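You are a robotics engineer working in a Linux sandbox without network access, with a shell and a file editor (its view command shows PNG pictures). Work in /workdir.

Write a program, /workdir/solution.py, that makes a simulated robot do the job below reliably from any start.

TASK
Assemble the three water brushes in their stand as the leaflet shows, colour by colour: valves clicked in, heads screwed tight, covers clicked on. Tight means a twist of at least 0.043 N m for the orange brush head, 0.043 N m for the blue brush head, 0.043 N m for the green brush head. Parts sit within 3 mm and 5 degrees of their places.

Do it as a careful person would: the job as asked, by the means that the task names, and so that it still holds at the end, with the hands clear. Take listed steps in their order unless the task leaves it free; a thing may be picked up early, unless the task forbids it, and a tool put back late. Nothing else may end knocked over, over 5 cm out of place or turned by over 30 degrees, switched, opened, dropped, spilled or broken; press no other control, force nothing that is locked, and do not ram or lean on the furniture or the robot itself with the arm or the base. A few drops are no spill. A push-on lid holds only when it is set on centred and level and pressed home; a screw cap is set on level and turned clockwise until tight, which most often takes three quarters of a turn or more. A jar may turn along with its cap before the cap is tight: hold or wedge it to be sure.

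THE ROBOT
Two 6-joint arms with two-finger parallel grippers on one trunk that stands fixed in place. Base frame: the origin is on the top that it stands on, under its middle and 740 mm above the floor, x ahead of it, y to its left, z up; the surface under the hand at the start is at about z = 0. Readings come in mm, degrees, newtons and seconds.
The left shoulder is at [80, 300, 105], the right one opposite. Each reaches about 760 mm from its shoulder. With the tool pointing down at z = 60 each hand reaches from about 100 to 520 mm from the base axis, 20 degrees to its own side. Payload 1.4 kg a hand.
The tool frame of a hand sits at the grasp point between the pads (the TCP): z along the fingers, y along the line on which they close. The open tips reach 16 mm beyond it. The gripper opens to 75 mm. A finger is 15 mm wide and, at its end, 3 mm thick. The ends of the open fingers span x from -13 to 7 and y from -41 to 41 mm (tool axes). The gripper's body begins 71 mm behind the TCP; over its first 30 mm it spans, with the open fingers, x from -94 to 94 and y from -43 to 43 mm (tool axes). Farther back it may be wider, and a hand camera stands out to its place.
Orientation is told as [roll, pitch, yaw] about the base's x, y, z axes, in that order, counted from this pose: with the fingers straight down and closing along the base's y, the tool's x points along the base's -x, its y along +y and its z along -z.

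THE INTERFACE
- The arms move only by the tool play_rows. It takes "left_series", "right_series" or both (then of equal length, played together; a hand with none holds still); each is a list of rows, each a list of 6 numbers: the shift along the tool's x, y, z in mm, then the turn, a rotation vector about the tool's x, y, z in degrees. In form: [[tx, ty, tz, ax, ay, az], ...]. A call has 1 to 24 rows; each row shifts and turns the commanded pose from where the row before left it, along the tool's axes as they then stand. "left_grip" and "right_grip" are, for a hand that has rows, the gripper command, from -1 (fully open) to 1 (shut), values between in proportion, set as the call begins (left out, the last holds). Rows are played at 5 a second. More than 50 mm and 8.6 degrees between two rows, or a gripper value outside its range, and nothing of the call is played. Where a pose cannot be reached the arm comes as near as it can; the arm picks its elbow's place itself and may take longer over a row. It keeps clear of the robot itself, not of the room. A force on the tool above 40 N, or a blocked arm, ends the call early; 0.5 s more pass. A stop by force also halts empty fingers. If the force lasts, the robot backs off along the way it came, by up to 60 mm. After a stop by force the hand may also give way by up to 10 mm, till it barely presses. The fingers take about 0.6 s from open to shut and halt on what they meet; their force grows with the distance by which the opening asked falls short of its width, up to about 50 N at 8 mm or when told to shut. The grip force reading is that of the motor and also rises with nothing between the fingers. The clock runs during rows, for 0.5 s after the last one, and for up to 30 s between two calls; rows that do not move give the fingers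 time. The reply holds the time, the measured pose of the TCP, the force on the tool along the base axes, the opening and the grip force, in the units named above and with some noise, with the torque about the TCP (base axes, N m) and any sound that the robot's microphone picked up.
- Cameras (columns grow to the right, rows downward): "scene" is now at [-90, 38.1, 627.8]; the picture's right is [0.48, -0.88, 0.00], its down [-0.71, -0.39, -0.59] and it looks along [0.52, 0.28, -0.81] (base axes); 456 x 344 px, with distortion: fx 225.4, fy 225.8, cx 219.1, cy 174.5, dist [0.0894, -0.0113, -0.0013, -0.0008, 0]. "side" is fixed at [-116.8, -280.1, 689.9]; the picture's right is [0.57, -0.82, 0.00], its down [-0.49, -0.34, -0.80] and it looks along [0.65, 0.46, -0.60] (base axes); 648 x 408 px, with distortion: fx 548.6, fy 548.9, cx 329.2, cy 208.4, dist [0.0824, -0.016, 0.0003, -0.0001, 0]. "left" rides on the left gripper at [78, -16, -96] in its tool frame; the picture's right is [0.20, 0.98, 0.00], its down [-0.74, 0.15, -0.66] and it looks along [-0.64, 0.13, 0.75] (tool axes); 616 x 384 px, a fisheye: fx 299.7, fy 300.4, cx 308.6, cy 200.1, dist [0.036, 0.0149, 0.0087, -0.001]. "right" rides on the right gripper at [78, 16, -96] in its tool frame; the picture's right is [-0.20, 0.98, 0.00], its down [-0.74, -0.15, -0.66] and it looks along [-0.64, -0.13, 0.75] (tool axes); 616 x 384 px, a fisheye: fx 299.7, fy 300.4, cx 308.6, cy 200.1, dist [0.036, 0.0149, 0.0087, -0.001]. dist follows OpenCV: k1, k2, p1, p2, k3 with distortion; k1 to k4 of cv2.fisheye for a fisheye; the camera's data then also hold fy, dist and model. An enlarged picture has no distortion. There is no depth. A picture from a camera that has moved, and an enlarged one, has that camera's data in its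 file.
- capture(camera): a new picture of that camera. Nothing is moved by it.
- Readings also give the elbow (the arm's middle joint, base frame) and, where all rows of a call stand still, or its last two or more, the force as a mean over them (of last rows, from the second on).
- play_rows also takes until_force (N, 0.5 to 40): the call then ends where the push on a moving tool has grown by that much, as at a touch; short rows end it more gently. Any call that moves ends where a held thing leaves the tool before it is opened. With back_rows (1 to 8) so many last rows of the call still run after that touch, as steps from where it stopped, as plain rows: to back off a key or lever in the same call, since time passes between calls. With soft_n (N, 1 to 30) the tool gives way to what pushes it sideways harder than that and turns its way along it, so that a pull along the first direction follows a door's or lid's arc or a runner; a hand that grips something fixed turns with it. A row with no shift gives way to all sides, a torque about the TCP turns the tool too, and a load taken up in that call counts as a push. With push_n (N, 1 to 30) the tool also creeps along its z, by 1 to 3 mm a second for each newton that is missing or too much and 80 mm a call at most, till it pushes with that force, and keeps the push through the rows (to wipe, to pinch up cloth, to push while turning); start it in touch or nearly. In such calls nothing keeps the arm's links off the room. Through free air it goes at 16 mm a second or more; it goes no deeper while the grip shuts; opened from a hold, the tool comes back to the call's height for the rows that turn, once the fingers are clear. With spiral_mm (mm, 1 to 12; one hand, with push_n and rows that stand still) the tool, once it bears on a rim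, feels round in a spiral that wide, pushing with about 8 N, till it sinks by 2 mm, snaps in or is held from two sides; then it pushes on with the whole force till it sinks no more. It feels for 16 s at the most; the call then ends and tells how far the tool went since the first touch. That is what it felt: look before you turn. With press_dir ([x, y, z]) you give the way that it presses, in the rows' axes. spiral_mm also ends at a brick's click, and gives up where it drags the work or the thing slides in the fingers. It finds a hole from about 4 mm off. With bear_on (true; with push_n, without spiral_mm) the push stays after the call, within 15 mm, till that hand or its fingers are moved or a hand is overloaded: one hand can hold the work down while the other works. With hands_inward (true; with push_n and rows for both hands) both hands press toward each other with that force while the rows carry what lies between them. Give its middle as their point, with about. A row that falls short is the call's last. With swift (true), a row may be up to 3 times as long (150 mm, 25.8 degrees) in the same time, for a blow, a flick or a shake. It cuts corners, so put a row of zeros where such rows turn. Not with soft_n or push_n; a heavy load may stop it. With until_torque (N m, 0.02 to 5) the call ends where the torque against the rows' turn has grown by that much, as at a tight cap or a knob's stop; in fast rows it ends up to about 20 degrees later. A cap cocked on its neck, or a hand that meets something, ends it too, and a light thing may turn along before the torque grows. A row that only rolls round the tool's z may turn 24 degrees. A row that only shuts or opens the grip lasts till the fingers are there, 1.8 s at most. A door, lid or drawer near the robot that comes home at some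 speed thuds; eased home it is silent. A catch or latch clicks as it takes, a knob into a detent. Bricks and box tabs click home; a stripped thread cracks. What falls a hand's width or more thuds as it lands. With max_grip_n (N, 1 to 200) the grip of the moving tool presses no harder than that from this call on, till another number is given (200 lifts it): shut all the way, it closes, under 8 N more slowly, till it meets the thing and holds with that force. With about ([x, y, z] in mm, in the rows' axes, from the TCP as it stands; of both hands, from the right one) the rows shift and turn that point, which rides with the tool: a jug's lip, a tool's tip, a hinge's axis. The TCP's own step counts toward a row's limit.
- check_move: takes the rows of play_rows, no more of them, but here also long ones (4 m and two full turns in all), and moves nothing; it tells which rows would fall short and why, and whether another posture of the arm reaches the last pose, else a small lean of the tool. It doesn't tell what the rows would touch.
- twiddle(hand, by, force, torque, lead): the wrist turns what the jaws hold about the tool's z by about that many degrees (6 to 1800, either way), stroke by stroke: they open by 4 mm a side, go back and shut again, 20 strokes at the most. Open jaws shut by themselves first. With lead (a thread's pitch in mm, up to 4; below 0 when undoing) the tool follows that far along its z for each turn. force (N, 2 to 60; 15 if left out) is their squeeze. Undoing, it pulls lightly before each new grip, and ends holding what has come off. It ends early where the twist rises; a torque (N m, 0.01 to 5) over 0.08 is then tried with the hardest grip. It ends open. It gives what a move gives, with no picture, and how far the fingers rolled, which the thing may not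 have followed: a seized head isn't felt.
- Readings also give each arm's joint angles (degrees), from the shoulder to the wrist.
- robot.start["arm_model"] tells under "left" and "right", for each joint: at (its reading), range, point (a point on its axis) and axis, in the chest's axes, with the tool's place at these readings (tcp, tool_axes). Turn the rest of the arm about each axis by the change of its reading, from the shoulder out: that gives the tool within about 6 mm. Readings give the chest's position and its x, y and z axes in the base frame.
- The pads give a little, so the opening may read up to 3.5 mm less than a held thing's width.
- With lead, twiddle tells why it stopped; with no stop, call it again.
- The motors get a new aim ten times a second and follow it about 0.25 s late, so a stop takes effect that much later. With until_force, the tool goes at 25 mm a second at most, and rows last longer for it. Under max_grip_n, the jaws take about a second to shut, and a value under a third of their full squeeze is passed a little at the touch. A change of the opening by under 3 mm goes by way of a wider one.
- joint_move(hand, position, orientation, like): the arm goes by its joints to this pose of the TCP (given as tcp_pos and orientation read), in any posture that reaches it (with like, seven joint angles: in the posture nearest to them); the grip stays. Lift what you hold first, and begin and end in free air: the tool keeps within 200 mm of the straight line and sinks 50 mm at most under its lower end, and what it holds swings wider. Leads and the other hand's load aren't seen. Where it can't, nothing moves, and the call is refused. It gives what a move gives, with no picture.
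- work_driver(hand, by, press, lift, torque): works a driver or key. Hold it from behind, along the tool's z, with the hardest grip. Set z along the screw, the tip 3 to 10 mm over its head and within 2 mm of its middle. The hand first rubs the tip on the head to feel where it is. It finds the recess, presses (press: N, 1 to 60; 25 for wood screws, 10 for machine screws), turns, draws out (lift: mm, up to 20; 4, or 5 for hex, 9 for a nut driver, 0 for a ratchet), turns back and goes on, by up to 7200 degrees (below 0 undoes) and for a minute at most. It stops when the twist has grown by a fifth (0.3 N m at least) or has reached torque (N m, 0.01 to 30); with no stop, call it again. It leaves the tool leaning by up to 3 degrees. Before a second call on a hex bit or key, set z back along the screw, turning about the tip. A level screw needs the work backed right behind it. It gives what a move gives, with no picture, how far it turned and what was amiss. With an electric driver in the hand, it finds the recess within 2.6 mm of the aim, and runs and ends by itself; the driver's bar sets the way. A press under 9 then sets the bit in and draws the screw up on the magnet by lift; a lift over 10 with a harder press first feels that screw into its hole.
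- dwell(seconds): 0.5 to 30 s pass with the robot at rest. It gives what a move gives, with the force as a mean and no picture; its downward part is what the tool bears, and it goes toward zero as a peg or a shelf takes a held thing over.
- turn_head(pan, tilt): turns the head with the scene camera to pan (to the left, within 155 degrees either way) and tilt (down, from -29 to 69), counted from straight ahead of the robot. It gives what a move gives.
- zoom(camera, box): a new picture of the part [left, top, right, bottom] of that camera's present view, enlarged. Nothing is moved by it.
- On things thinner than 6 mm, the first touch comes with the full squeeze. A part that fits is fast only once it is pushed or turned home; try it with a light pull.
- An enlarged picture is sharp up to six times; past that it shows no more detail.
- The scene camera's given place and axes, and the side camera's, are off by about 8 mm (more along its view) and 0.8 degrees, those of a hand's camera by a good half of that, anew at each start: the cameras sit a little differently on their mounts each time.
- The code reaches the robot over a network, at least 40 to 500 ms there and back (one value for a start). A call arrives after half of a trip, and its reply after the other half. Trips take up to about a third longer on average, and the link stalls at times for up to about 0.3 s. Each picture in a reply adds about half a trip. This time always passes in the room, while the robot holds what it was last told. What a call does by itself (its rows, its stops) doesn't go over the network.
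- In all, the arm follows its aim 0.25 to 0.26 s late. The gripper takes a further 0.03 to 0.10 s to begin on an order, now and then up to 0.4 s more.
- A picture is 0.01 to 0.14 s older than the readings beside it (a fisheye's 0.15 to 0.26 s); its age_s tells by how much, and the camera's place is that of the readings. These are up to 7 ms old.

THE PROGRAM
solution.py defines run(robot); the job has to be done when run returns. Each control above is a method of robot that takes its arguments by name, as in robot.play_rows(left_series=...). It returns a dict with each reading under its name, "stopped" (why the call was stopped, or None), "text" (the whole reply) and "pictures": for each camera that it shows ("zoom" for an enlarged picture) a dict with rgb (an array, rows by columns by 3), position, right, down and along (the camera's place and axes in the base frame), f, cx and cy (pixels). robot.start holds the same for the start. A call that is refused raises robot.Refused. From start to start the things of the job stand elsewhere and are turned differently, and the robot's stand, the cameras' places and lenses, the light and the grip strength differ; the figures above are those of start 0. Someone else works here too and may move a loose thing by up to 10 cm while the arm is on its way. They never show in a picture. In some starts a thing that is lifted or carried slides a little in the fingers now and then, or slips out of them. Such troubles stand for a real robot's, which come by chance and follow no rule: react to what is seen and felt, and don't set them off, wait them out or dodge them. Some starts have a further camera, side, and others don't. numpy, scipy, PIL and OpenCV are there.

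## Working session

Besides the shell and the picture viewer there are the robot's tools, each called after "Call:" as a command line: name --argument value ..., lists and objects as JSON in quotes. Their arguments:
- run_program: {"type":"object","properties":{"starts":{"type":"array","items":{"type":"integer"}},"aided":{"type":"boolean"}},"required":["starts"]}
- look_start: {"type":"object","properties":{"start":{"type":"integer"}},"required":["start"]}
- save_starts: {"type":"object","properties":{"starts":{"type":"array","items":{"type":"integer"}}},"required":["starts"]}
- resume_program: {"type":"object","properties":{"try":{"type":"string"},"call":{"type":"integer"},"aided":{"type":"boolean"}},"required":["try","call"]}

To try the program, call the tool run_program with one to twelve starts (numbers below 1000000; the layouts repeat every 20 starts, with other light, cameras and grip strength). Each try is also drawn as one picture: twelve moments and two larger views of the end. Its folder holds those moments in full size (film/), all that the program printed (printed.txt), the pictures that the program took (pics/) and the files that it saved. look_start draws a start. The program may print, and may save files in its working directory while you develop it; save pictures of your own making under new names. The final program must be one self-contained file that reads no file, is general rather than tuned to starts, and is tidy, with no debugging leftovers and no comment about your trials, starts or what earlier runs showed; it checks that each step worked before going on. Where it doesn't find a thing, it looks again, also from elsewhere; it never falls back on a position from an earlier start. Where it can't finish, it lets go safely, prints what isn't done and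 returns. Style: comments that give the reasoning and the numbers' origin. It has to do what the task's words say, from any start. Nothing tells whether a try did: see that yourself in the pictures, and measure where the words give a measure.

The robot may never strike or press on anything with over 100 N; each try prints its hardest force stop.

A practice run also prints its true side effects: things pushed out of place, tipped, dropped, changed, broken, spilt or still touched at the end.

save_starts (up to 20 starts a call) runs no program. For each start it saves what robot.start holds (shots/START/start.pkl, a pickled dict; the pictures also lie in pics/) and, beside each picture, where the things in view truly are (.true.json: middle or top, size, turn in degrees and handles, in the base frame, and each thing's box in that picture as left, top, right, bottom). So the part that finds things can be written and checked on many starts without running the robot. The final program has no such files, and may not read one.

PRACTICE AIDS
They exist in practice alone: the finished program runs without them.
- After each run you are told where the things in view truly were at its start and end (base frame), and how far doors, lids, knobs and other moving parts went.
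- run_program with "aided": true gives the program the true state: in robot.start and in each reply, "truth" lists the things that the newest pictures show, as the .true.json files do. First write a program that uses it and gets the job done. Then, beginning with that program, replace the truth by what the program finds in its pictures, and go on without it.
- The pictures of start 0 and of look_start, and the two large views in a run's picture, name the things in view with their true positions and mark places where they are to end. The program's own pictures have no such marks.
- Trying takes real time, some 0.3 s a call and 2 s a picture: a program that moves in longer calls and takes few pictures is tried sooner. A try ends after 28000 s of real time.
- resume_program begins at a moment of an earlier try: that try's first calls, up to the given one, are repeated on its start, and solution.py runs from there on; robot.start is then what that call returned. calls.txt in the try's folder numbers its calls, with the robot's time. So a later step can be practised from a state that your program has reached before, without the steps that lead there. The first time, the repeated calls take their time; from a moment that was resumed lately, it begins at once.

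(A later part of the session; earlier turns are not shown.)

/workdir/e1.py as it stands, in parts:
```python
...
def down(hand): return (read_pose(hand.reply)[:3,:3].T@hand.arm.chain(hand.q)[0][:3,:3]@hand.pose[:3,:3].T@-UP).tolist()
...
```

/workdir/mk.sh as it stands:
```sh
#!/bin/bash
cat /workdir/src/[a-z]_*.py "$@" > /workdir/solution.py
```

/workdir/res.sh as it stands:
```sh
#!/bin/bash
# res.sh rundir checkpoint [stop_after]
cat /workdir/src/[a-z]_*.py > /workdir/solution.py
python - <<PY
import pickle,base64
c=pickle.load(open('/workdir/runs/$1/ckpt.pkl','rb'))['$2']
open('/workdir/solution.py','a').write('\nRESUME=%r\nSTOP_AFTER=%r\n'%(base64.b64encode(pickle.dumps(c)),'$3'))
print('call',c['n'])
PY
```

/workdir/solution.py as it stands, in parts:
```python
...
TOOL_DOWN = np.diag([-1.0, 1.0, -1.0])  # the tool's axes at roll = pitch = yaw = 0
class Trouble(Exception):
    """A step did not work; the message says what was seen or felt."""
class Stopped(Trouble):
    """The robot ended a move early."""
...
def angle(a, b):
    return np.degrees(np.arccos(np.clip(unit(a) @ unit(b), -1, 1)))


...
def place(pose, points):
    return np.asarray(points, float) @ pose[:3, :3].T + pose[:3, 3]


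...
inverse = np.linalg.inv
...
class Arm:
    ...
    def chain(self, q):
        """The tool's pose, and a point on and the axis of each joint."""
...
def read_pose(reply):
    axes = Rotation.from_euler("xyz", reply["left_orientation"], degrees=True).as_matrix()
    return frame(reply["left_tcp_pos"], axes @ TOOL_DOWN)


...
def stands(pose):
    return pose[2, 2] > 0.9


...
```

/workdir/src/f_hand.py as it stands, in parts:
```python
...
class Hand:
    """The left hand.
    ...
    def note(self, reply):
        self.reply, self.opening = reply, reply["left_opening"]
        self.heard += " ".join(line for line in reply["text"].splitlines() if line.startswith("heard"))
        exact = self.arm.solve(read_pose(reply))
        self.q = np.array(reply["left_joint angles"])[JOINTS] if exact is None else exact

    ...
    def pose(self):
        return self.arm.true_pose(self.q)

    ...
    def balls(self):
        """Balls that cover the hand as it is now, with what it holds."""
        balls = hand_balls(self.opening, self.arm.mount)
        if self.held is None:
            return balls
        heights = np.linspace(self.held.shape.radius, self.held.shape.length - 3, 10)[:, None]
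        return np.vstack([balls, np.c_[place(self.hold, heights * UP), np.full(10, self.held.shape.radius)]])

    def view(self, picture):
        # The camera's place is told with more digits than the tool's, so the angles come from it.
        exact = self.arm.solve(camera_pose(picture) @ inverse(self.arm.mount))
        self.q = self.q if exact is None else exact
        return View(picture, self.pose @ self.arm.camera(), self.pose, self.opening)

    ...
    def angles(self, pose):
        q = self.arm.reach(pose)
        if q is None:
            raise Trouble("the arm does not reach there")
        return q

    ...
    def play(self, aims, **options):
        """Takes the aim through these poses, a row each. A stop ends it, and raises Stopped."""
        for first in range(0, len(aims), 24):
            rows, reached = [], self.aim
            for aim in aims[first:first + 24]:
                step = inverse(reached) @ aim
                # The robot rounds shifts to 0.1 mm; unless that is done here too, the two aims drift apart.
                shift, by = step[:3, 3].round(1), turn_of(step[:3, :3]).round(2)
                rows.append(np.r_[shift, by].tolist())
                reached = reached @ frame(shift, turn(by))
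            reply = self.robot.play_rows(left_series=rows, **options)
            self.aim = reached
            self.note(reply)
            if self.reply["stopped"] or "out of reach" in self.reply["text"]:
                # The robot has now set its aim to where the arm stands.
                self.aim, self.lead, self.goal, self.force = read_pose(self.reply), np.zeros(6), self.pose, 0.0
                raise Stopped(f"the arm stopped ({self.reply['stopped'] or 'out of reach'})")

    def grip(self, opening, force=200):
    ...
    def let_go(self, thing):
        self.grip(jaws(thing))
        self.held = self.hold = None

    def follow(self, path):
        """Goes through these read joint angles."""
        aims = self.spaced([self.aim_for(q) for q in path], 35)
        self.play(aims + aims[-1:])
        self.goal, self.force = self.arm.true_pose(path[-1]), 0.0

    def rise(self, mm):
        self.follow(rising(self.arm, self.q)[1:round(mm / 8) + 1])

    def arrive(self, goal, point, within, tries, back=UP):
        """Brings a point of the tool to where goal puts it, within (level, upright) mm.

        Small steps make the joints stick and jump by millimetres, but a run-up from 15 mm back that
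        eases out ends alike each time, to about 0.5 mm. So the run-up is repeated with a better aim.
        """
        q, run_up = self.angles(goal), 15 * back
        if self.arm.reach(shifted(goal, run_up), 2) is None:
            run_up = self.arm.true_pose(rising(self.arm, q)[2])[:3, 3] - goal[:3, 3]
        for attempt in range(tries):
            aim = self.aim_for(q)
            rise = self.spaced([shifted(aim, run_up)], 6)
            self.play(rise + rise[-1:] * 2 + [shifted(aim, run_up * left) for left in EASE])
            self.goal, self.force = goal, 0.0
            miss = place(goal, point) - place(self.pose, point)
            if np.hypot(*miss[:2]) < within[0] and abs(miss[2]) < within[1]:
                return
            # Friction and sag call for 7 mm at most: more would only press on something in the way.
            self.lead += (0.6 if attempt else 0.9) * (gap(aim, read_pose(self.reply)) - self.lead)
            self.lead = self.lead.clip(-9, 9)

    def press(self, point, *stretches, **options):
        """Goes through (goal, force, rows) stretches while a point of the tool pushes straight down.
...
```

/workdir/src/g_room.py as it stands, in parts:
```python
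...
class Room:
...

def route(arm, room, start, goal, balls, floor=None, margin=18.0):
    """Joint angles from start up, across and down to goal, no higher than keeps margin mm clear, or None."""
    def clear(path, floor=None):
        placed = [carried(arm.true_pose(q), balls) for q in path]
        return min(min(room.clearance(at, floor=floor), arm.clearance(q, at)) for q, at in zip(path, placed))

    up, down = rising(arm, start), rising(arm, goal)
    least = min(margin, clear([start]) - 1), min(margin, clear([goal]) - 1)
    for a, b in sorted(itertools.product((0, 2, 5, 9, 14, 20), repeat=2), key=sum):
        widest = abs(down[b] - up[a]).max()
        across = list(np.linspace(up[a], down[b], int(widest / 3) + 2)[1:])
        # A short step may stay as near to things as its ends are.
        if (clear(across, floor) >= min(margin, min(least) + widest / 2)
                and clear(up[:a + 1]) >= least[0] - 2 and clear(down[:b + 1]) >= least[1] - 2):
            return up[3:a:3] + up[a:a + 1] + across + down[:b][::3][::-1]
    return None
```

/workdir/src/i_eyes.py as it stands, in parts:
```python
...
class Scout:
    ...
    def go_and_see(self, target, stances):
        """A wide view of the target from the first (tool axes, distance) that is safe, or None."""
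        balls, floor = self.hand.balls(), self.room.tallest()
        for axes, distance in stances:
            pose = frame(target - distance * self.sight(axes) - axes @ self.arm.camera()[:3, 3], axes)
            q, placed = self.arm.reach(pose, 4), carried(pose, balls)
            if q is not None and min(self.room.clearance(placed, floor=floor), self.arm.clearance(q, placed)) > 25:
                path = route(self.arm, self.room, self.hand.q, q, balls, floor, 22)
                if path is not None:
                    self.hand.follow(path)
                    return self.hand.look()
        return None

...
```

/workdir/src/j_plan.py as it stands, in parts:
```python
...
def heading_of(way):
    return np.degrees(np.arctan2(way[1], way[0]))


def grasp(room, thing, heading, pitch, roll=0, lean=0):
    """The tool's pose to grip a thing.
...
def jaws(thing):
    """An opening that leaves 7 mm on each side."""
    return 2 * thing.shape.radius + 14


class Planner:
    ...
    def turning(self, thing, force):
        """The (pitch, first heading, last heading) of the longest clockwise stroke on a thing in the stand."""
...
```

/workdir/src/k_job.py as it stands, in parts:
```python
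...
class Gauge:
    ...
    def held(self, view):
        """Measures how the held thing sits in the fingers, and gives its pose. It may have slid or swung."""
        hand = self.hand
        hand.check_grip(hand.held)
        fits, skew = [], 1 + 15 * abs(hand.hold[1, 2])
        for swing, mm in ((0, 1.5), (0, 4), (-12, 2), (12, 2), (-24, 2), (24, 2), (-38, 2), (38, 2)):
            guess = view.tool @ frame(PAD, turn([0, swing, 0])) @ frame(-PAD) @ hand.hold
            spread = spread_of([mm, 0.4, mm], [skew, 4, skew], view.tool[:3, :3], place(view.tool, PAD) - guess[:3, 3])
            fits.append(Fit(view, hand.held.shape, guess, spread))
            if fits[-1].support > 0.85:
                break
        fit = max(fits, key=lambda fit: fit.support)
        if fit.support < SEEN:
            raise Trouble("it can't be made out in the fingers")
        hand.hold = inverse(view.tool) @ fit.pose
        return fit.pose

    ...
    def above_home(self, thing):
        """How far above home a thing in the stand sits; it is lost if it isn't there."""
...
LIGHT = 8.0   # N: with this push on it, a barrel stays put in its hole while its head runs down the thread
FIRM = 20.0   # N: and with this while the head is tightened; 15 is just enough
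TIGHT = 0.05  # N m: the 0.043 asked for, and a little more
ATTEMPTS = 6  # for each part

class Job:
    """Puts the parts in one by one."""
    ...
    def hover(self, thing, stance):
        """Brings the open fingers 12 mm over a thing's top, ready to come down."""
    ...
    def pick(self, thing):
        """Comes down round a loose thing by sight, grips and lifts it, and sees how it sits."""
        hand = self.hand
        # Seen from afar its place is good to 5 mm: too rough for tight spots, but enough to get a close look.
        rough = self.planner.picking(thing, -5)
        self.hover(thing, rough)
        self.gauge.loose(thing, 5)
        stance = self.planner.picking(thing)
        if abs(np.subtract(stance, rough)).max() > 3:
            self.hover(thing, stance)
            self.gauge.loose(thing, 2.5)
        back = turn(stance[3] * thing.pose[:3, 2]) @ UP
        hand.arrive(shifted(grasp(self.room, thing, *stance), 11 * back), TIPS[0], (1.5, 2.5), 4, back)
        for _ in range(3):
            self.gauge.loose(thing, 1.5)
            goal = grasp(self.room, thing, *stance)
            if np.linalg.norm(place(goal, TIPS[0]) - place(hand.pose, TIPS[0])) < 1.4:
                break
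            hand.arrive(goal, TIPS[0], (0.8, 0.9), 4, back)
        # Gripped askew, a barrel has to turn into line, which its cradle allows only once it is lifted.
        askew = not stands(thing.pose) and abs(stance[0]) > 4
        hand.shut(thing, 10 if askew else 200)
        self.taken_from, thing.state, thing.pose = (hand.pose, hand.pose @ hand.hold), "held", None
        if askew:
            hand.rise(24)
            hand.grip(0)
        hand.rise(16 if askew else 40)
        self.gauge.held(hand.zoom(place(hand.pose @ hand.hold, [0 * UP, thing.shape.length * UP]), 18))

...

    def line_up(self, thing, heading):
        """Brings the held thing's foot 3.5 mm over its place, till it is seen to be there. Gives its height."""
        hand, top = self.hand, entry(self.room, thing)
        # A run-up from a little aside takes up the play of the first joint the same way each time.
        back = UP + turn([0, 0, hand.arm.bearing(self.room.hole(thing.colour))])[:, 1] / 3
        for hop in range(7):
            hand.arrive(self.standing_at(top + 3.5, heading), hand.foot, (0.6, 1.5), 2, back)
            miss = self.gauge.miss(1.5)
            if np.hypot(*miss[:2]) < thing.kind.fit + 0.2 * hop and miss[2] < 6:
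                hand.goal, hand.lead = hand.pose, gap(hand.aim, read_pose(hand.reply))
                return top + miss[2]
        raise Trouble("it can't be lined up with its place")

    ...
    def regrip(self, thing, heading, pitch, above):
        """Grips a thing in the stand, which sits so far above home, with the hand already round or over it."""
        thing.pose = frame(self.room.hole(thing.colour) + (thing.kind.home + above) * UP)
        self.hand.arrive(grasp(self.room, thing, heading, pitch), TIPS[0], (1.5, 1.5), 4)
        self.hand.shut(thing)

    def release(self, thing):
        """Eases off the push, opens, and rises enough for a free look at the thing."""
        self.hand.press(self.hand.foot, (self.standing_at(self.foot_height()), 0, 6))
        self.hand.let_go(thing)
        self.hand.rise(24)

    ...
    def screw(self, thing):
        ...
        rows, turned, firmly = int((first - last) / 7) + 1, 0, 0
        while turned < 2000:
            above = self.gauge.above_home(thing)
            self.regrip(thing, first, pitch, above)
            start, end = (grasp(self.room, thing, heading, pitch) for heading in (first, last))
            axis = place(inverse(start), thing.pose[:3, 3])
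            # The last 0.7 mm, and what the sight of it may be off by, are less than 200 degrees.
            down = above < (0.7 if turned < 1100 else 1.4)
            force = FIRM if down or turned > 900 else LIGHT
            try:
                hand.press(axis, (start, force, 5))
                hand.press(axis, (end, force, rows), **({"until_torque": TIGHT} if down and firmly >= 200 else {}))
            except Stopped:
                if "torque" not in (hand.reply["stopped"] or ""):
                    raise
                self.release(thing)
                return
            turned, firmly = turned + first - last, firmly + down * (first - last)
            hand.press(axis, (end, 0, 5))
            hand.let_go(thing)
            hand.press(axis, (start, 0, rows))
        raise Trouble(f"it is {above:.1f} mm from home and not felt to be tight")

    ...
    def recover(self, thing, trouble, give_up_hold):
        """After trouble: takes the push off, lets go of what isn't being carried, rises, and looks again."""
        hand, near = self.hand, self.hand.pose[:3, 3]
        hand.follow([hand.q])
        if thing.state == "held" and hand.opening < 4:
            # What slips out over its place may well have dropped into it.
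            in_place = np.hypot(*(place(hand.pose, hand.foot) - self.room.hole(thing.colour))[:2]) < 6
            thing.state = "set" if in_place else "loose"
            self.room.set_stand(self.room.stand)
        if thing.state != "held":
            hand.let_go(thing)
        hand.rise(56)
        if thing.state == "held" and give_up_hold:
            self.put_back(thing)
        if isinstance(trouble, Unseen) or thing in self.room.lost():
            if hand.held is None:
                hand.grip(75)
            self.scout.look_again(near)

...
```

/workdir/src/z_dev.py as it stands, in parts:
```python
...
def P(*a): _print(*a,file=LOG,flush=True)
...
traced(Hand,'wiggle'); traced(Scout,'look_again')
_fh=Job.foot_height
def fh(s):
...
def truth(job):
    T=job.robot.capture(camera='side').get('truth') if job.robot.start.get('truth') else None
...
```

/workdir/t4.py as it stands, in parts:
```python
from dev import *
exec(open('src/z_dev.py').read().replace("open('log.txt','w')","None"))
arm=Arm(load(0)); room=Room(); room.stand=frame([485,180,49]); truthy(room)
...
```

```bash
cd /workdir && cp -r src src_051 && python - <<'E'
def sub(p,*pairs):
    s=open(p).read()
    for a,b in pairs:
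        assert s.count(a)==1,(p,a,s.count(a))
        s=s.replace(a,b)
    open(p,'w').write(s)
sub('src/f_hand.py',
("""            if self.reply["stopped"] or "out of reach" in self.reply["text"]:
                # The robot has now set its aim to where the arm stands.
                self.aim, self.lead, self.goal, self.force = read_pose(self.reply), np.zeros(6), self.pose, 0.0
                raise Stopped(f"the arm stopped ({self.reply['stopped'] or 'out of reach'})")
""","""            if reply["stopped"] or "out of reach" in reply["text"]:
                self.settle()
                raise Stopped(f"the arm stopped ({reply['stopped'] or 'out of reach'})")

    def settle(self):
        \"\"\"Takes off any push and makes the aim known again, which after a stop may be anywhere within 20 mm.

        Rows count from the last aim; only a move by the joints names its pose outright.
        \"\"\"
        q = np.clip(self.q, self.arm.low + 1, self.arm.high - 1)
        self.aim, self.lead, self.goal, self.force = self.arm.chain(q)[0], np.zeros(6), self.pose, 0.0
        orientation = Rotation.from_matrix(self.aim[:3, :3] @ TOOL_DOWN).as_euler("xyz", degrees=True)
        self.note(self.robot.joint_move(hand="left", position=self.aim[:3, 3].tolist(),
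                                        orientation=orientation.tolist(), like=np.insert(q, 2, 0).tolist()))
"""),
("""            # Friction and sag call for 7 mm at most: more would only press on something in the way.
""","""            # Friction and sag call for 7 mm at most: more would only press on something in the way.
            if np.linalg.norm(miss) > 11:
                raise Trouble("the hand is held up on its way down")
"""))
sub('src/j_plan.py',
('''    """An opening that leaves 7 mm on each side."""
    return 2 * thing.shape.radius + 14
''','''    """An opening that leaves 7 mm on each side, and 12 in the stand, where the hand swings round with it open."""
    return 2 * thing.shape.radius + (14 if thing.state in ("loose", "held") else 24)
'''))
sub('src/g_room.py',
("def route(arm, room, start, goal, balls, floor=None, margin=18.0):","def route(arm, room, start, goal, balls, margin, floor=None):"),
("""    least = min(margin, clear([start]) - 1), min(margin, clear([goal]) - 1)
""","""    ends = clear([start]), clear([goal])
"""),
("""        if (clear(across, floor) >= min(margin, min(least) + widest / 2)
                and clear(up[:a + 1]) >= least[0] - 2 and clear(down[:b + 1]) >= least[1] - 2):
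""","""        if (clear(across, floor) >= min(margin, min(ends) - 1 + widest / 2)
                and clear(up[:a + 1]) >= min(margin, ends[0] - 3) and clear(down[:b + 1]) >= min(margin, ends[1] - 3)):
"""))
sub('src/i_eyes.py',("route(self.arm, self.room, self.hand.q, q, balls, floor, 22)","route(self.arm, self.room, self.hand.q, q, balls, 22, floor)"))
sub('src/k_job.py',
("""        for swing, mm in ((0, 1.5), (0, 4), (-12, 2), (12, 2), (-24, 2), (24, 2), (-38, 2), (38, 2)):
""","""        for swing, degrees, mm in [(0, 1, 1.5), (0, 4, 4)] + [(swing, 4, 2) for swing in (-12, 12, -24, 24, -38, 38)]:
"""),
("[skew, 4, skew], view.tool","[skew, degrees, skew], view.tool"),
("""        fit = max(fits, key=lambda fit: fit.support)
""","""        # A short thing looks much alike when swung towards the camera, so a swing has to fit clearly better.
        axis = view.tool[:3, :3] @ hand.hold[:3, 2]
        fit = max(fits, key=lambda fit: fit.support - min(0.03 * angle(fit.pose[:3, 2], axis), 0.18))
"""),
("""        hand = self.hand
        path = route(hand.arm, self.room, hand.q, hand.angles(pose), hand.balls())
        if path is None:
            raise Trouble("there is no clear way for the arm")
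        hand.follow(path)
""","""        hand = self.hand
        for margin in (18, 9, 3):
            path = route(hand.arm, self.room, hand.q, hand.angles(pose), hand.balls(), margin)
            if path is not None:
                return hand.follow(path)
        raise Trouble("there is no clear way for the arm")
"""),
("def line_up(self, thing, heading):","def line_up(self, thing, heading, within):"),
("< thing.kind.fit + 0.2 * hop","< within + 0.2 * hop"),
("""        for _ in range(3):
            rows = int((self.line_up(thing, heading) - kind.catch + 1) / 1.5) + 1
""","""        for within in kind.fit * np.array([1, 0.5, 0.3]):
            rows = int((self.line_up(thing, heading, within) - kind.catch + 1) / 1.5) + 1
"""),
("""            except Stopped:
                if "torque" not in (hand.reply["stopped"] or ""):
                    raise
""","""            except Stopped as stop:
                if "torque" not in str(stop):
                    raise
"""),
("""        hand.follow([hand.q])
""","""        hand.settle()
"""))
sub('src/z_dev.py',
("_fh=Job.foot_height","""_arr=Hand.arrive
def arr(s,goal,point,*a,**k):
    try: _arr(s,goal,point,*a,**k)
    finally: P('   arrived',(place(goal,point)-place(s.pose,point)).round(1),'q',s.q.round(0))
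Hand.arrive=arr
_fh=Job.foot_height"""))
E
cat > x14.py <<'E'

LIMIT=3000
def rel(job,t):
    T=truth(job); b,h=T.get(t.colour+' brush barrel'),T.get(t.colour+' brush head'); v=T.get(t.colour+' brush valve')
    return 'b %s h %s rel %s tilt %s z %s'%(b['yaw'],h['yaw'],(h['yaw']-b['yaw']+180)%360-180,b['tilt'],h['foot_top_z']) if b and h else ''
Job.regrip=_regrip
def screw(self,thing):
    hand=self.hand
    if hand.held is not None: self.release(thing)
    pitch,first,last=self.planner.turning(thing,FIRM)
    self.hover(thing,(first,pitch))
    rows=int((first-last)/7)+1
    plan=[(20,.02),(20,.03),(20,.05),(20,.03),(8,.03),(8,.02)]
    tight=[(3,None),(8,None),(14,None),(20,None),(20,.05),(20,.07),(20,.1),(20,.14),(26,.14),(20,.05)]
    while tight:
        above=self.gauge.above_home(thing)
        self.regrip(thing,first,pitch,above)
        force,tq=tight.pop(0) if above<0.9 else plan.pop(0) if plan else (8,.05)
        start,end=(grasp(self.room,thing,h,pitch) for h in (first,last)); axis=place(inverse(start),thing.pose[:3,3])
        r0=rel(self,thing); hand.press(axis,(start,force,5)); F=hand.reply['left_contact_force']
        try: hand.press(axis,(end,force,rows),**({'until_torque':tq} if tq else {})); res='ran through'
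        except Stopped as e: res=str(e)[:40]
        now=heading_of(hand.pose[:3,2])
        P('TQ',thing.colour,'above %.1f'%above,force,tq,res,'F',F,'|',r0,'->',rel(self,thing),hand.heard)
        here=grasp(self.room,thing,now,pitch)
        hand.press(axis,(here,0,5)); hand.let_go(thing); hand.press(axis,(start,0,int(abs(first-now)/7)+2))
    hand.rise(24)
Job.screw=screw
E
./res.sh 051_start0 orange_head blue_head; cat x14.py >> solution.py; python -c "import ast;ast.parse(open('solution.py').read())"
```

```text
call 249
```

```bash
cd /workdir && cat >> x14.py <<'E'
def truth(job): return {x['name']:x for x in job.robot.capture(camera='side').get('truth') or []}
E
./res.sh 051_start0 orange_head blue_head; cat x14.py >> solution.py
```

```text
call 249
```

Call:
resume_program --try "051_start0" --call 249 --aided true

```text
start 0: the program ran to its end; ended at 1584 s after 432 calls; force stops 0; side effects: none; picture: runs/052_start0/film.png
truly, at the start (base frame, mm): orange brush barrel middle [721.0, 189.0, 22.0], turned 90.0 degrees; blue brush barrel middle [721.0, 129.0, 22.0], turned 90.0 degrees; green brush barrel middle [721.0, 249.0, 22.0], turned 90.0 degrees; orange brush valve middle [335.0, 130.0, 22.0], turned 180.0 degrees; orange brush head middle [270.0, 250.0, 39.0], turned 180.0 degrees; orange bristle cover middle [205.0, 190.0, 33.0], turned 180.0 degrees; blue brush valve middle [335.0, 250.0, 22.0], turned 180.0 degrees; blue brush head middle [270.0, 190.0, 40.0], turned 180.0 degrees; blue bristle cover middle [205.0, 130.0, 33.0], turned 180.0 degrees; green brush valve middle [335.0, 190.0, 22.0], turned 180.0 degrees; green brush head middle [270.0, 130.0, 42.0], turned 180.0 degrees; green bristle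 cover middle [205.0, 250.0, 33.0], turned 180.0 degrees; water brush stand middle [485.0, 180.0, 29.0], turned 180.0 degrees; brush project board middle [485.0, 160.0, 12.0], turned 180.0 degrees; water brush leaflet middle [538.0, -149.0, 133.0], turned 178.0 degrees
truly, at the end (base frame, mm): orange brush barrel middle [549.0, 180.0, 69.0], turned -50.0 degrees; blue brush barrel middle [484.0, 180.0, 69.0], turned 107.0 degrees; green brush barrel middle [420.0, 181.0, 69.0], turned -88.0 degrees; orange brush valve middle [549.0, 180.0, 121.0], turned 132.0 degrees; orange brush head middle [549.0, 180.0, 143.0], turned 82.0 degrees; orange bristle cover middle [205.0, 190.0, 33.0], turned 180.0 degrees; blue brush valve middle [484.0, 180.0, 121.0], turned -122.0 degrees; blue brush head middle [484.0, 180.0, 144.0], turned -115.0 degrees; blue bristle cover middle [205.0, 130.0, 33.0], turned 180.0 degrees; green brush valve middle [420.0, 181.0, 121.0], turned 174.0 degrees; green brush head middle [270.0, 130.0, 42.0], turned 180.0 degrees; green bristle cover middle [205.0, 250.0, 33.0], turned 180.0 degrees; water brush stand middle [484.0, 180.0, 29.0], turned 180.0 degrees; brush project board middle [485.0, 160.0, 12.0], turned 180.0 degrees; water brush leaflet middle [538.0, -149.0, 133.0], turned 178.0 degrees
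dev stop
Not done: green head, orange cover, blue cover, green cover
```

```bash
cd /workdir; grep "^TQ" runs/052_start0/log.txt | sed -E 's/the arm stopped \(stopped in//; s/\(left[^F]*//; s/tilt//g; s/ z \[[^]]*\]//g' | cut -c1-150; grep -A7 -m2 "torque grew" runs/052_start0/log.txt | cut -c1-150
```

```text
TQ orange above 4.3 20 0.02  row 5 F [-2.7, 0.9, 16.1] | b 6.0 h 138.0 rel 132.0  1 -> b 3.0 h 110.0 rel 107.0  3 
TQ orange above 4.1 20 0.03 ran through F [2.2, -0.5, 19.0] | b 5.0 h 112.0 rel 107.0  0 -> b -11.0 h -8.0 rel 3.0  1 
TQ orange above 3.5 20 0.05 ran through F [1.1, 0.6, 18.7] | b -11.0 h -8.0 rel 3.0  0 -> b -28.0 h -128.0 rel -100.0  1 
TQ orange above 3.0 20 0.03  row 4 F [0.6, 0.6, 18.5] | b -28.0 h -128.0 rel -100.0  0 -> b -28.0 h -145.0 rel -117.0  2 
TQ orange above 2.9 8 0.03 ran through F [0.1, 0.0, 6.4] | b -28.0 h -144.0 rel -116.0  0 -> b -46.0 h 96.0 rel 142.0  1 
TQ orange above 2.3 8 0.02 ran through F [0.6, 0.0, 5.4] | b -46.0 h 96.0 rel 142.0  1 -> b -66.0 h -24.0 rel 42.0  1 
TQ orange above 1.7 8 0.05 ran through F [-0.4, 0.2, 6.0] | b -66.0 h -24.0 rel 42.0  1 -> b -84.0 h -144.0 rel -60.0  1 
TQ orange above 1.2 8 0.05 ran through F [3.6, -0.4, 7.7] | b -84.0 h -144.0 rel -60.0  0 -> b -103.0 h 97.0 rel -160.0  1 
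TQ orange above 0.4 3 None ran through F [0.3, 1.0, 1.6] | b -103.0 h 97.0 rel -160.0  0 -> b 178.0 h -23.0 rel 159.0  1 
TQ orange above 0.3 8 None ran through F [5.1, -2.3, 9.3] | b 178.0 h -23.0 rel 159.0  0 -> b 66.0 h -143.0 rel 151.0  1 
TQ orange above 0.1 14 None ran through F [1.5, -0.3, 13.5] | b 65.0 h -144.0 rel 151.0  0 -> b -45.0 h 96.0 rel 141.0  1 
TQ orange above 0.1 20 None ran through F [-0.3, 0.0, 17.2] | b -45.0 h 96.0 rel 141.0  0 -> b -156.0 h -23.0 rel 133.0  1 
TQ orange above -0.0 20 0.05  row 2 F [-2.1, 1.8, 16.6] | b -154.0 h -22.0 rel 132.0  1 -> b -158.0 h -25.0 rel 133.0  0 
TQ orange above 0.0 20 0.07  row 2 F [0.0, 0.2, 18.4] | b -158.0 h -25.0 rel 133.0  0 -> b -161.0 h -29.0 rel 132.0  0 
TQ orange above 0.0 20 0.1 ran through F [-1.6, 1.8, 16.7] | b -160.0 h -28.0 rel 132.0  0 -> b 80.0 h -147.0 rel 133.0  1 
TQ orange above -0.0 20 0.14 ran through F [-0.4, 0.9, 17.2] | b 81.0 h -147.0 rel 132.0  0 -> b -39.0 h 94.0 rel 133.0  1 
TQ orange above -0.1 26 0.14  row 3 F [0.2, 0.6, 22.8] | b -39.0 h 93.0 rel 132.0  0 -> b -47.0 h 85.0 rel 132.0  1 
TQ orange above 0.0 20 0.05  row 3 F [-1.9, 1.4, 16.8] | b -47.0 h 85.0 rel 132.0  0 -> b -50.0 h 82.0 rel 132.0  1 
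TQ blue above 4.0 20 0.02  row 4 F [-0.5, -1.1, 16.8] | b 44.0 h -178.0 rel 138.0  0 -> b 41.0 h 161.0 rel 120.0  1 
TQ blue above 4.3 20 0.03 ran through F [-0.1, 0.2, 18.2] | b 45.0 h 165.0 rel 120.0  0 -> b 26.0 h 25.0 rel -1.0  1 
TQ blue above 3.5 20 0.05 ran through F [1.4, 0.8, 17.9] | b 25.0 h 24.0 rel -1.0  0 -> b 8.0 h -116.0 rel -124.0  1 
TQ blue above 2.8 20 0.03  row 4 F [0.0, 0.3, 17.8] | b 7.0 h -117.0 rel -124.0  1 -> b 7.0 h -138.0 rel -145.0  1 
TQ blue above 2.7 8 0.03 ran through F [0.1, -0.2, 6.7] | b 7.0 h -138.0 rel -145.0  1 -> b -14.0 h 83.0 rel 97.0  1 
TQ blue above 1.9 8 0.02 ran through F [-1.4, 1.4, 4.9] | b -15.0 h 82.0 rel 97.0  0 -> b -38.0 h -58.0 rel -20.0  1 
TQ blue above 1.4 8 0.05 ran through F [0.2, 0.1, 7.2] | b -38.0 h -59.0 rel -21.0  1 -> b -60.0 h 161.0 rel -139.0  1 
TQ blue above 0.7 3 None ran through F [-1.2, 0.5, 0.5] | b -59.0 h 162.0 rel -139.0  0 -> b -141.0 h 22.0 rel 163.0  1 
TQ blue above 0.1 8 None ran through F [2.2, -1.2, 6.9] | b -139.0 h 24.0 rel 163.0  1 -> b 90.0 h -116.0 rel 154.0  1 
TQ blue above 0.1 14 None ran through F [0.4, 0.6, 12.1] | b 90.0 h -115.0 rel 155.0  1 -> b -41.0 h 105.0 rel 146.0  1 
TQ blue above 0.0 20 None ran through F [0.0, -0.3, 17.3] | b -42.0 h 104.0 rel 146.0  0 -> b -174.0 h -36.0 rel 138.0  1 
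TQ blue above -0.0 20 0.05  row 2 F [-0.3, 1.0, 17.8] | b -177.0 h -39.0 rel 138.0  1 -> b -180.0 h -42.0 rel 138.0  1 
TQ blue above 0.0 20 0.07  row 3 F [0.0, 0.1, 17.9] | b 179.0 h -43.0 rel 138.0  0 -> b 175.0 h -47.0 rel 138.0  1 
TQ blue above 0.0 20 0.1 ran through F [0.1, 0.9, 16.9] | b 173.0 h -49.0 rel 138.0  0 -> b 34.0 h 172.0 rel 138.0  1 
TQ blue above -0.0 20 0.14 ran through F [1.1, -0.3, 18.5] | b 32.0 h 170.0 rel 138.0  0 -> b -107.0 h 30.0 rel 137.0  1 
TQ blue above -0.1 26 0.14 ran through F [0.2, -0.3, 21.7] | b -108.0 h 30.0 rel 138.0  0 -> b 113.0 h -109.0 rel 138.0  0 
TQ blue above -0.0 20 0.05  row 3 F [-0.2, 1.4, 16.3] | b 112.0 h -111.0 rel 137.0  0 -> b 108.0 h -114.0 rel 138.0  1 
   . 283 729.4 stopped in row 5 (left hand): the torque grew by the amount asked; the commanded pose is now the measured one [539.5 179.5 138.7] lead 
   . 284 730.3  [539.6 178.6 139.2] lead [-0.  1. -1.] F [2.1, -0.7, 0.1] g 15.2 
TQ orange above 4.3 20 0.02 the arm stopped (stopped in row 5 (left  F [-2.7, 0.9, 16.1] | b 6.0 h 138.0 rel 132.0 tilt 1 z [117.0, 176.0] -> b 3.0 h 
   . 286 732.5  [539.9 178.7 139.6] lead [-1. -1. -1.] F [-0.7, 0.7, -0.6] g 15.2 
   . 287 733.8  [539.1 178.3 139.1] lead [-1. -1. -0.] F [-1.3, 1.0, -0.6] g 40.3 
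   . 288 735.7  [541.2 174.  140.7] lead [-0. -0. -2.] F [-0.2, 0.3, 0.9] g 40.3 
>> above_home orange head
pic 8 above_home
--
   . 315 798.3 stopped in row 4 (left hand): the torque grew by the amount asked; the commanded pose is now the measured one [539.5 179.4 140.7] lead 
   . 316 799.2  [539.6 179.4 141.4] lead [-0.  0. -1.] F [2.2, 0.1, 0.2] g 15.6 
TQ orange above 3.0 20 0.03 the arm stopped (stopped in row 4 (left  F [0.6, 0.6, 18.5] | b -28.0 h -128.0 rel -100.0 tilt 0 z [117.0, 176.0] -> b -28
   . 318 801.5  [540.1 179.3 141.2] lead [-2. -3. -4.] F [-0.8, 0.7, -1.3] g 15.6 
   . 319 802.8  [538.9 178.3 140.8] lead [-1. -2. -4.] F [-1.9, 1.2, -0.4] g 40.7 
   . 320 804.5  [540.2 175.2 138. ] lead [-0. -1. -1.] F [-3.3, 2.3, -2.1] g 40.7 
>> above_home orange head
pic 11 above_home
```

```bash
cd /workdir && cat > sub.py <<'E'
def sub(p,*pairs):
    s=open(p).read()
    for a,b in pairs:
        assert s.count(a)==1,(p,a,s.count(a))
        s=s.replace(a,b)
    open(p,'w').write(s)
E
python - <<'E'
from sub import sub
sub('src/k_job.py',
("""FIRM = 20.0   # N: and with this while the head is tightened; 15 is just enough
TIGHT = 0.05  # N m: the 0.043 asked for, and a little more
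""","""FIRM = 20.0   # N: and with this against about 0.08 N m, which takes the head to the end of its thread
TIGHT = 0.06  # N m: the 0.043 asked for, and what the push may add to the reading
"""),
("""            force = FIRM if down or turned > 900 else LIGHT
""","""            # Where the barrel still slips before the twist is felt, the push grows.
            force = FIRM + np.clip(firmly / 50 - 6, 0, 6) if down or turned > 900 else LIGHT
"""))
E
./mk.sh; python -c "import ast;ast.parse(open('solution.py').read())"
```

```text
(no output)
```

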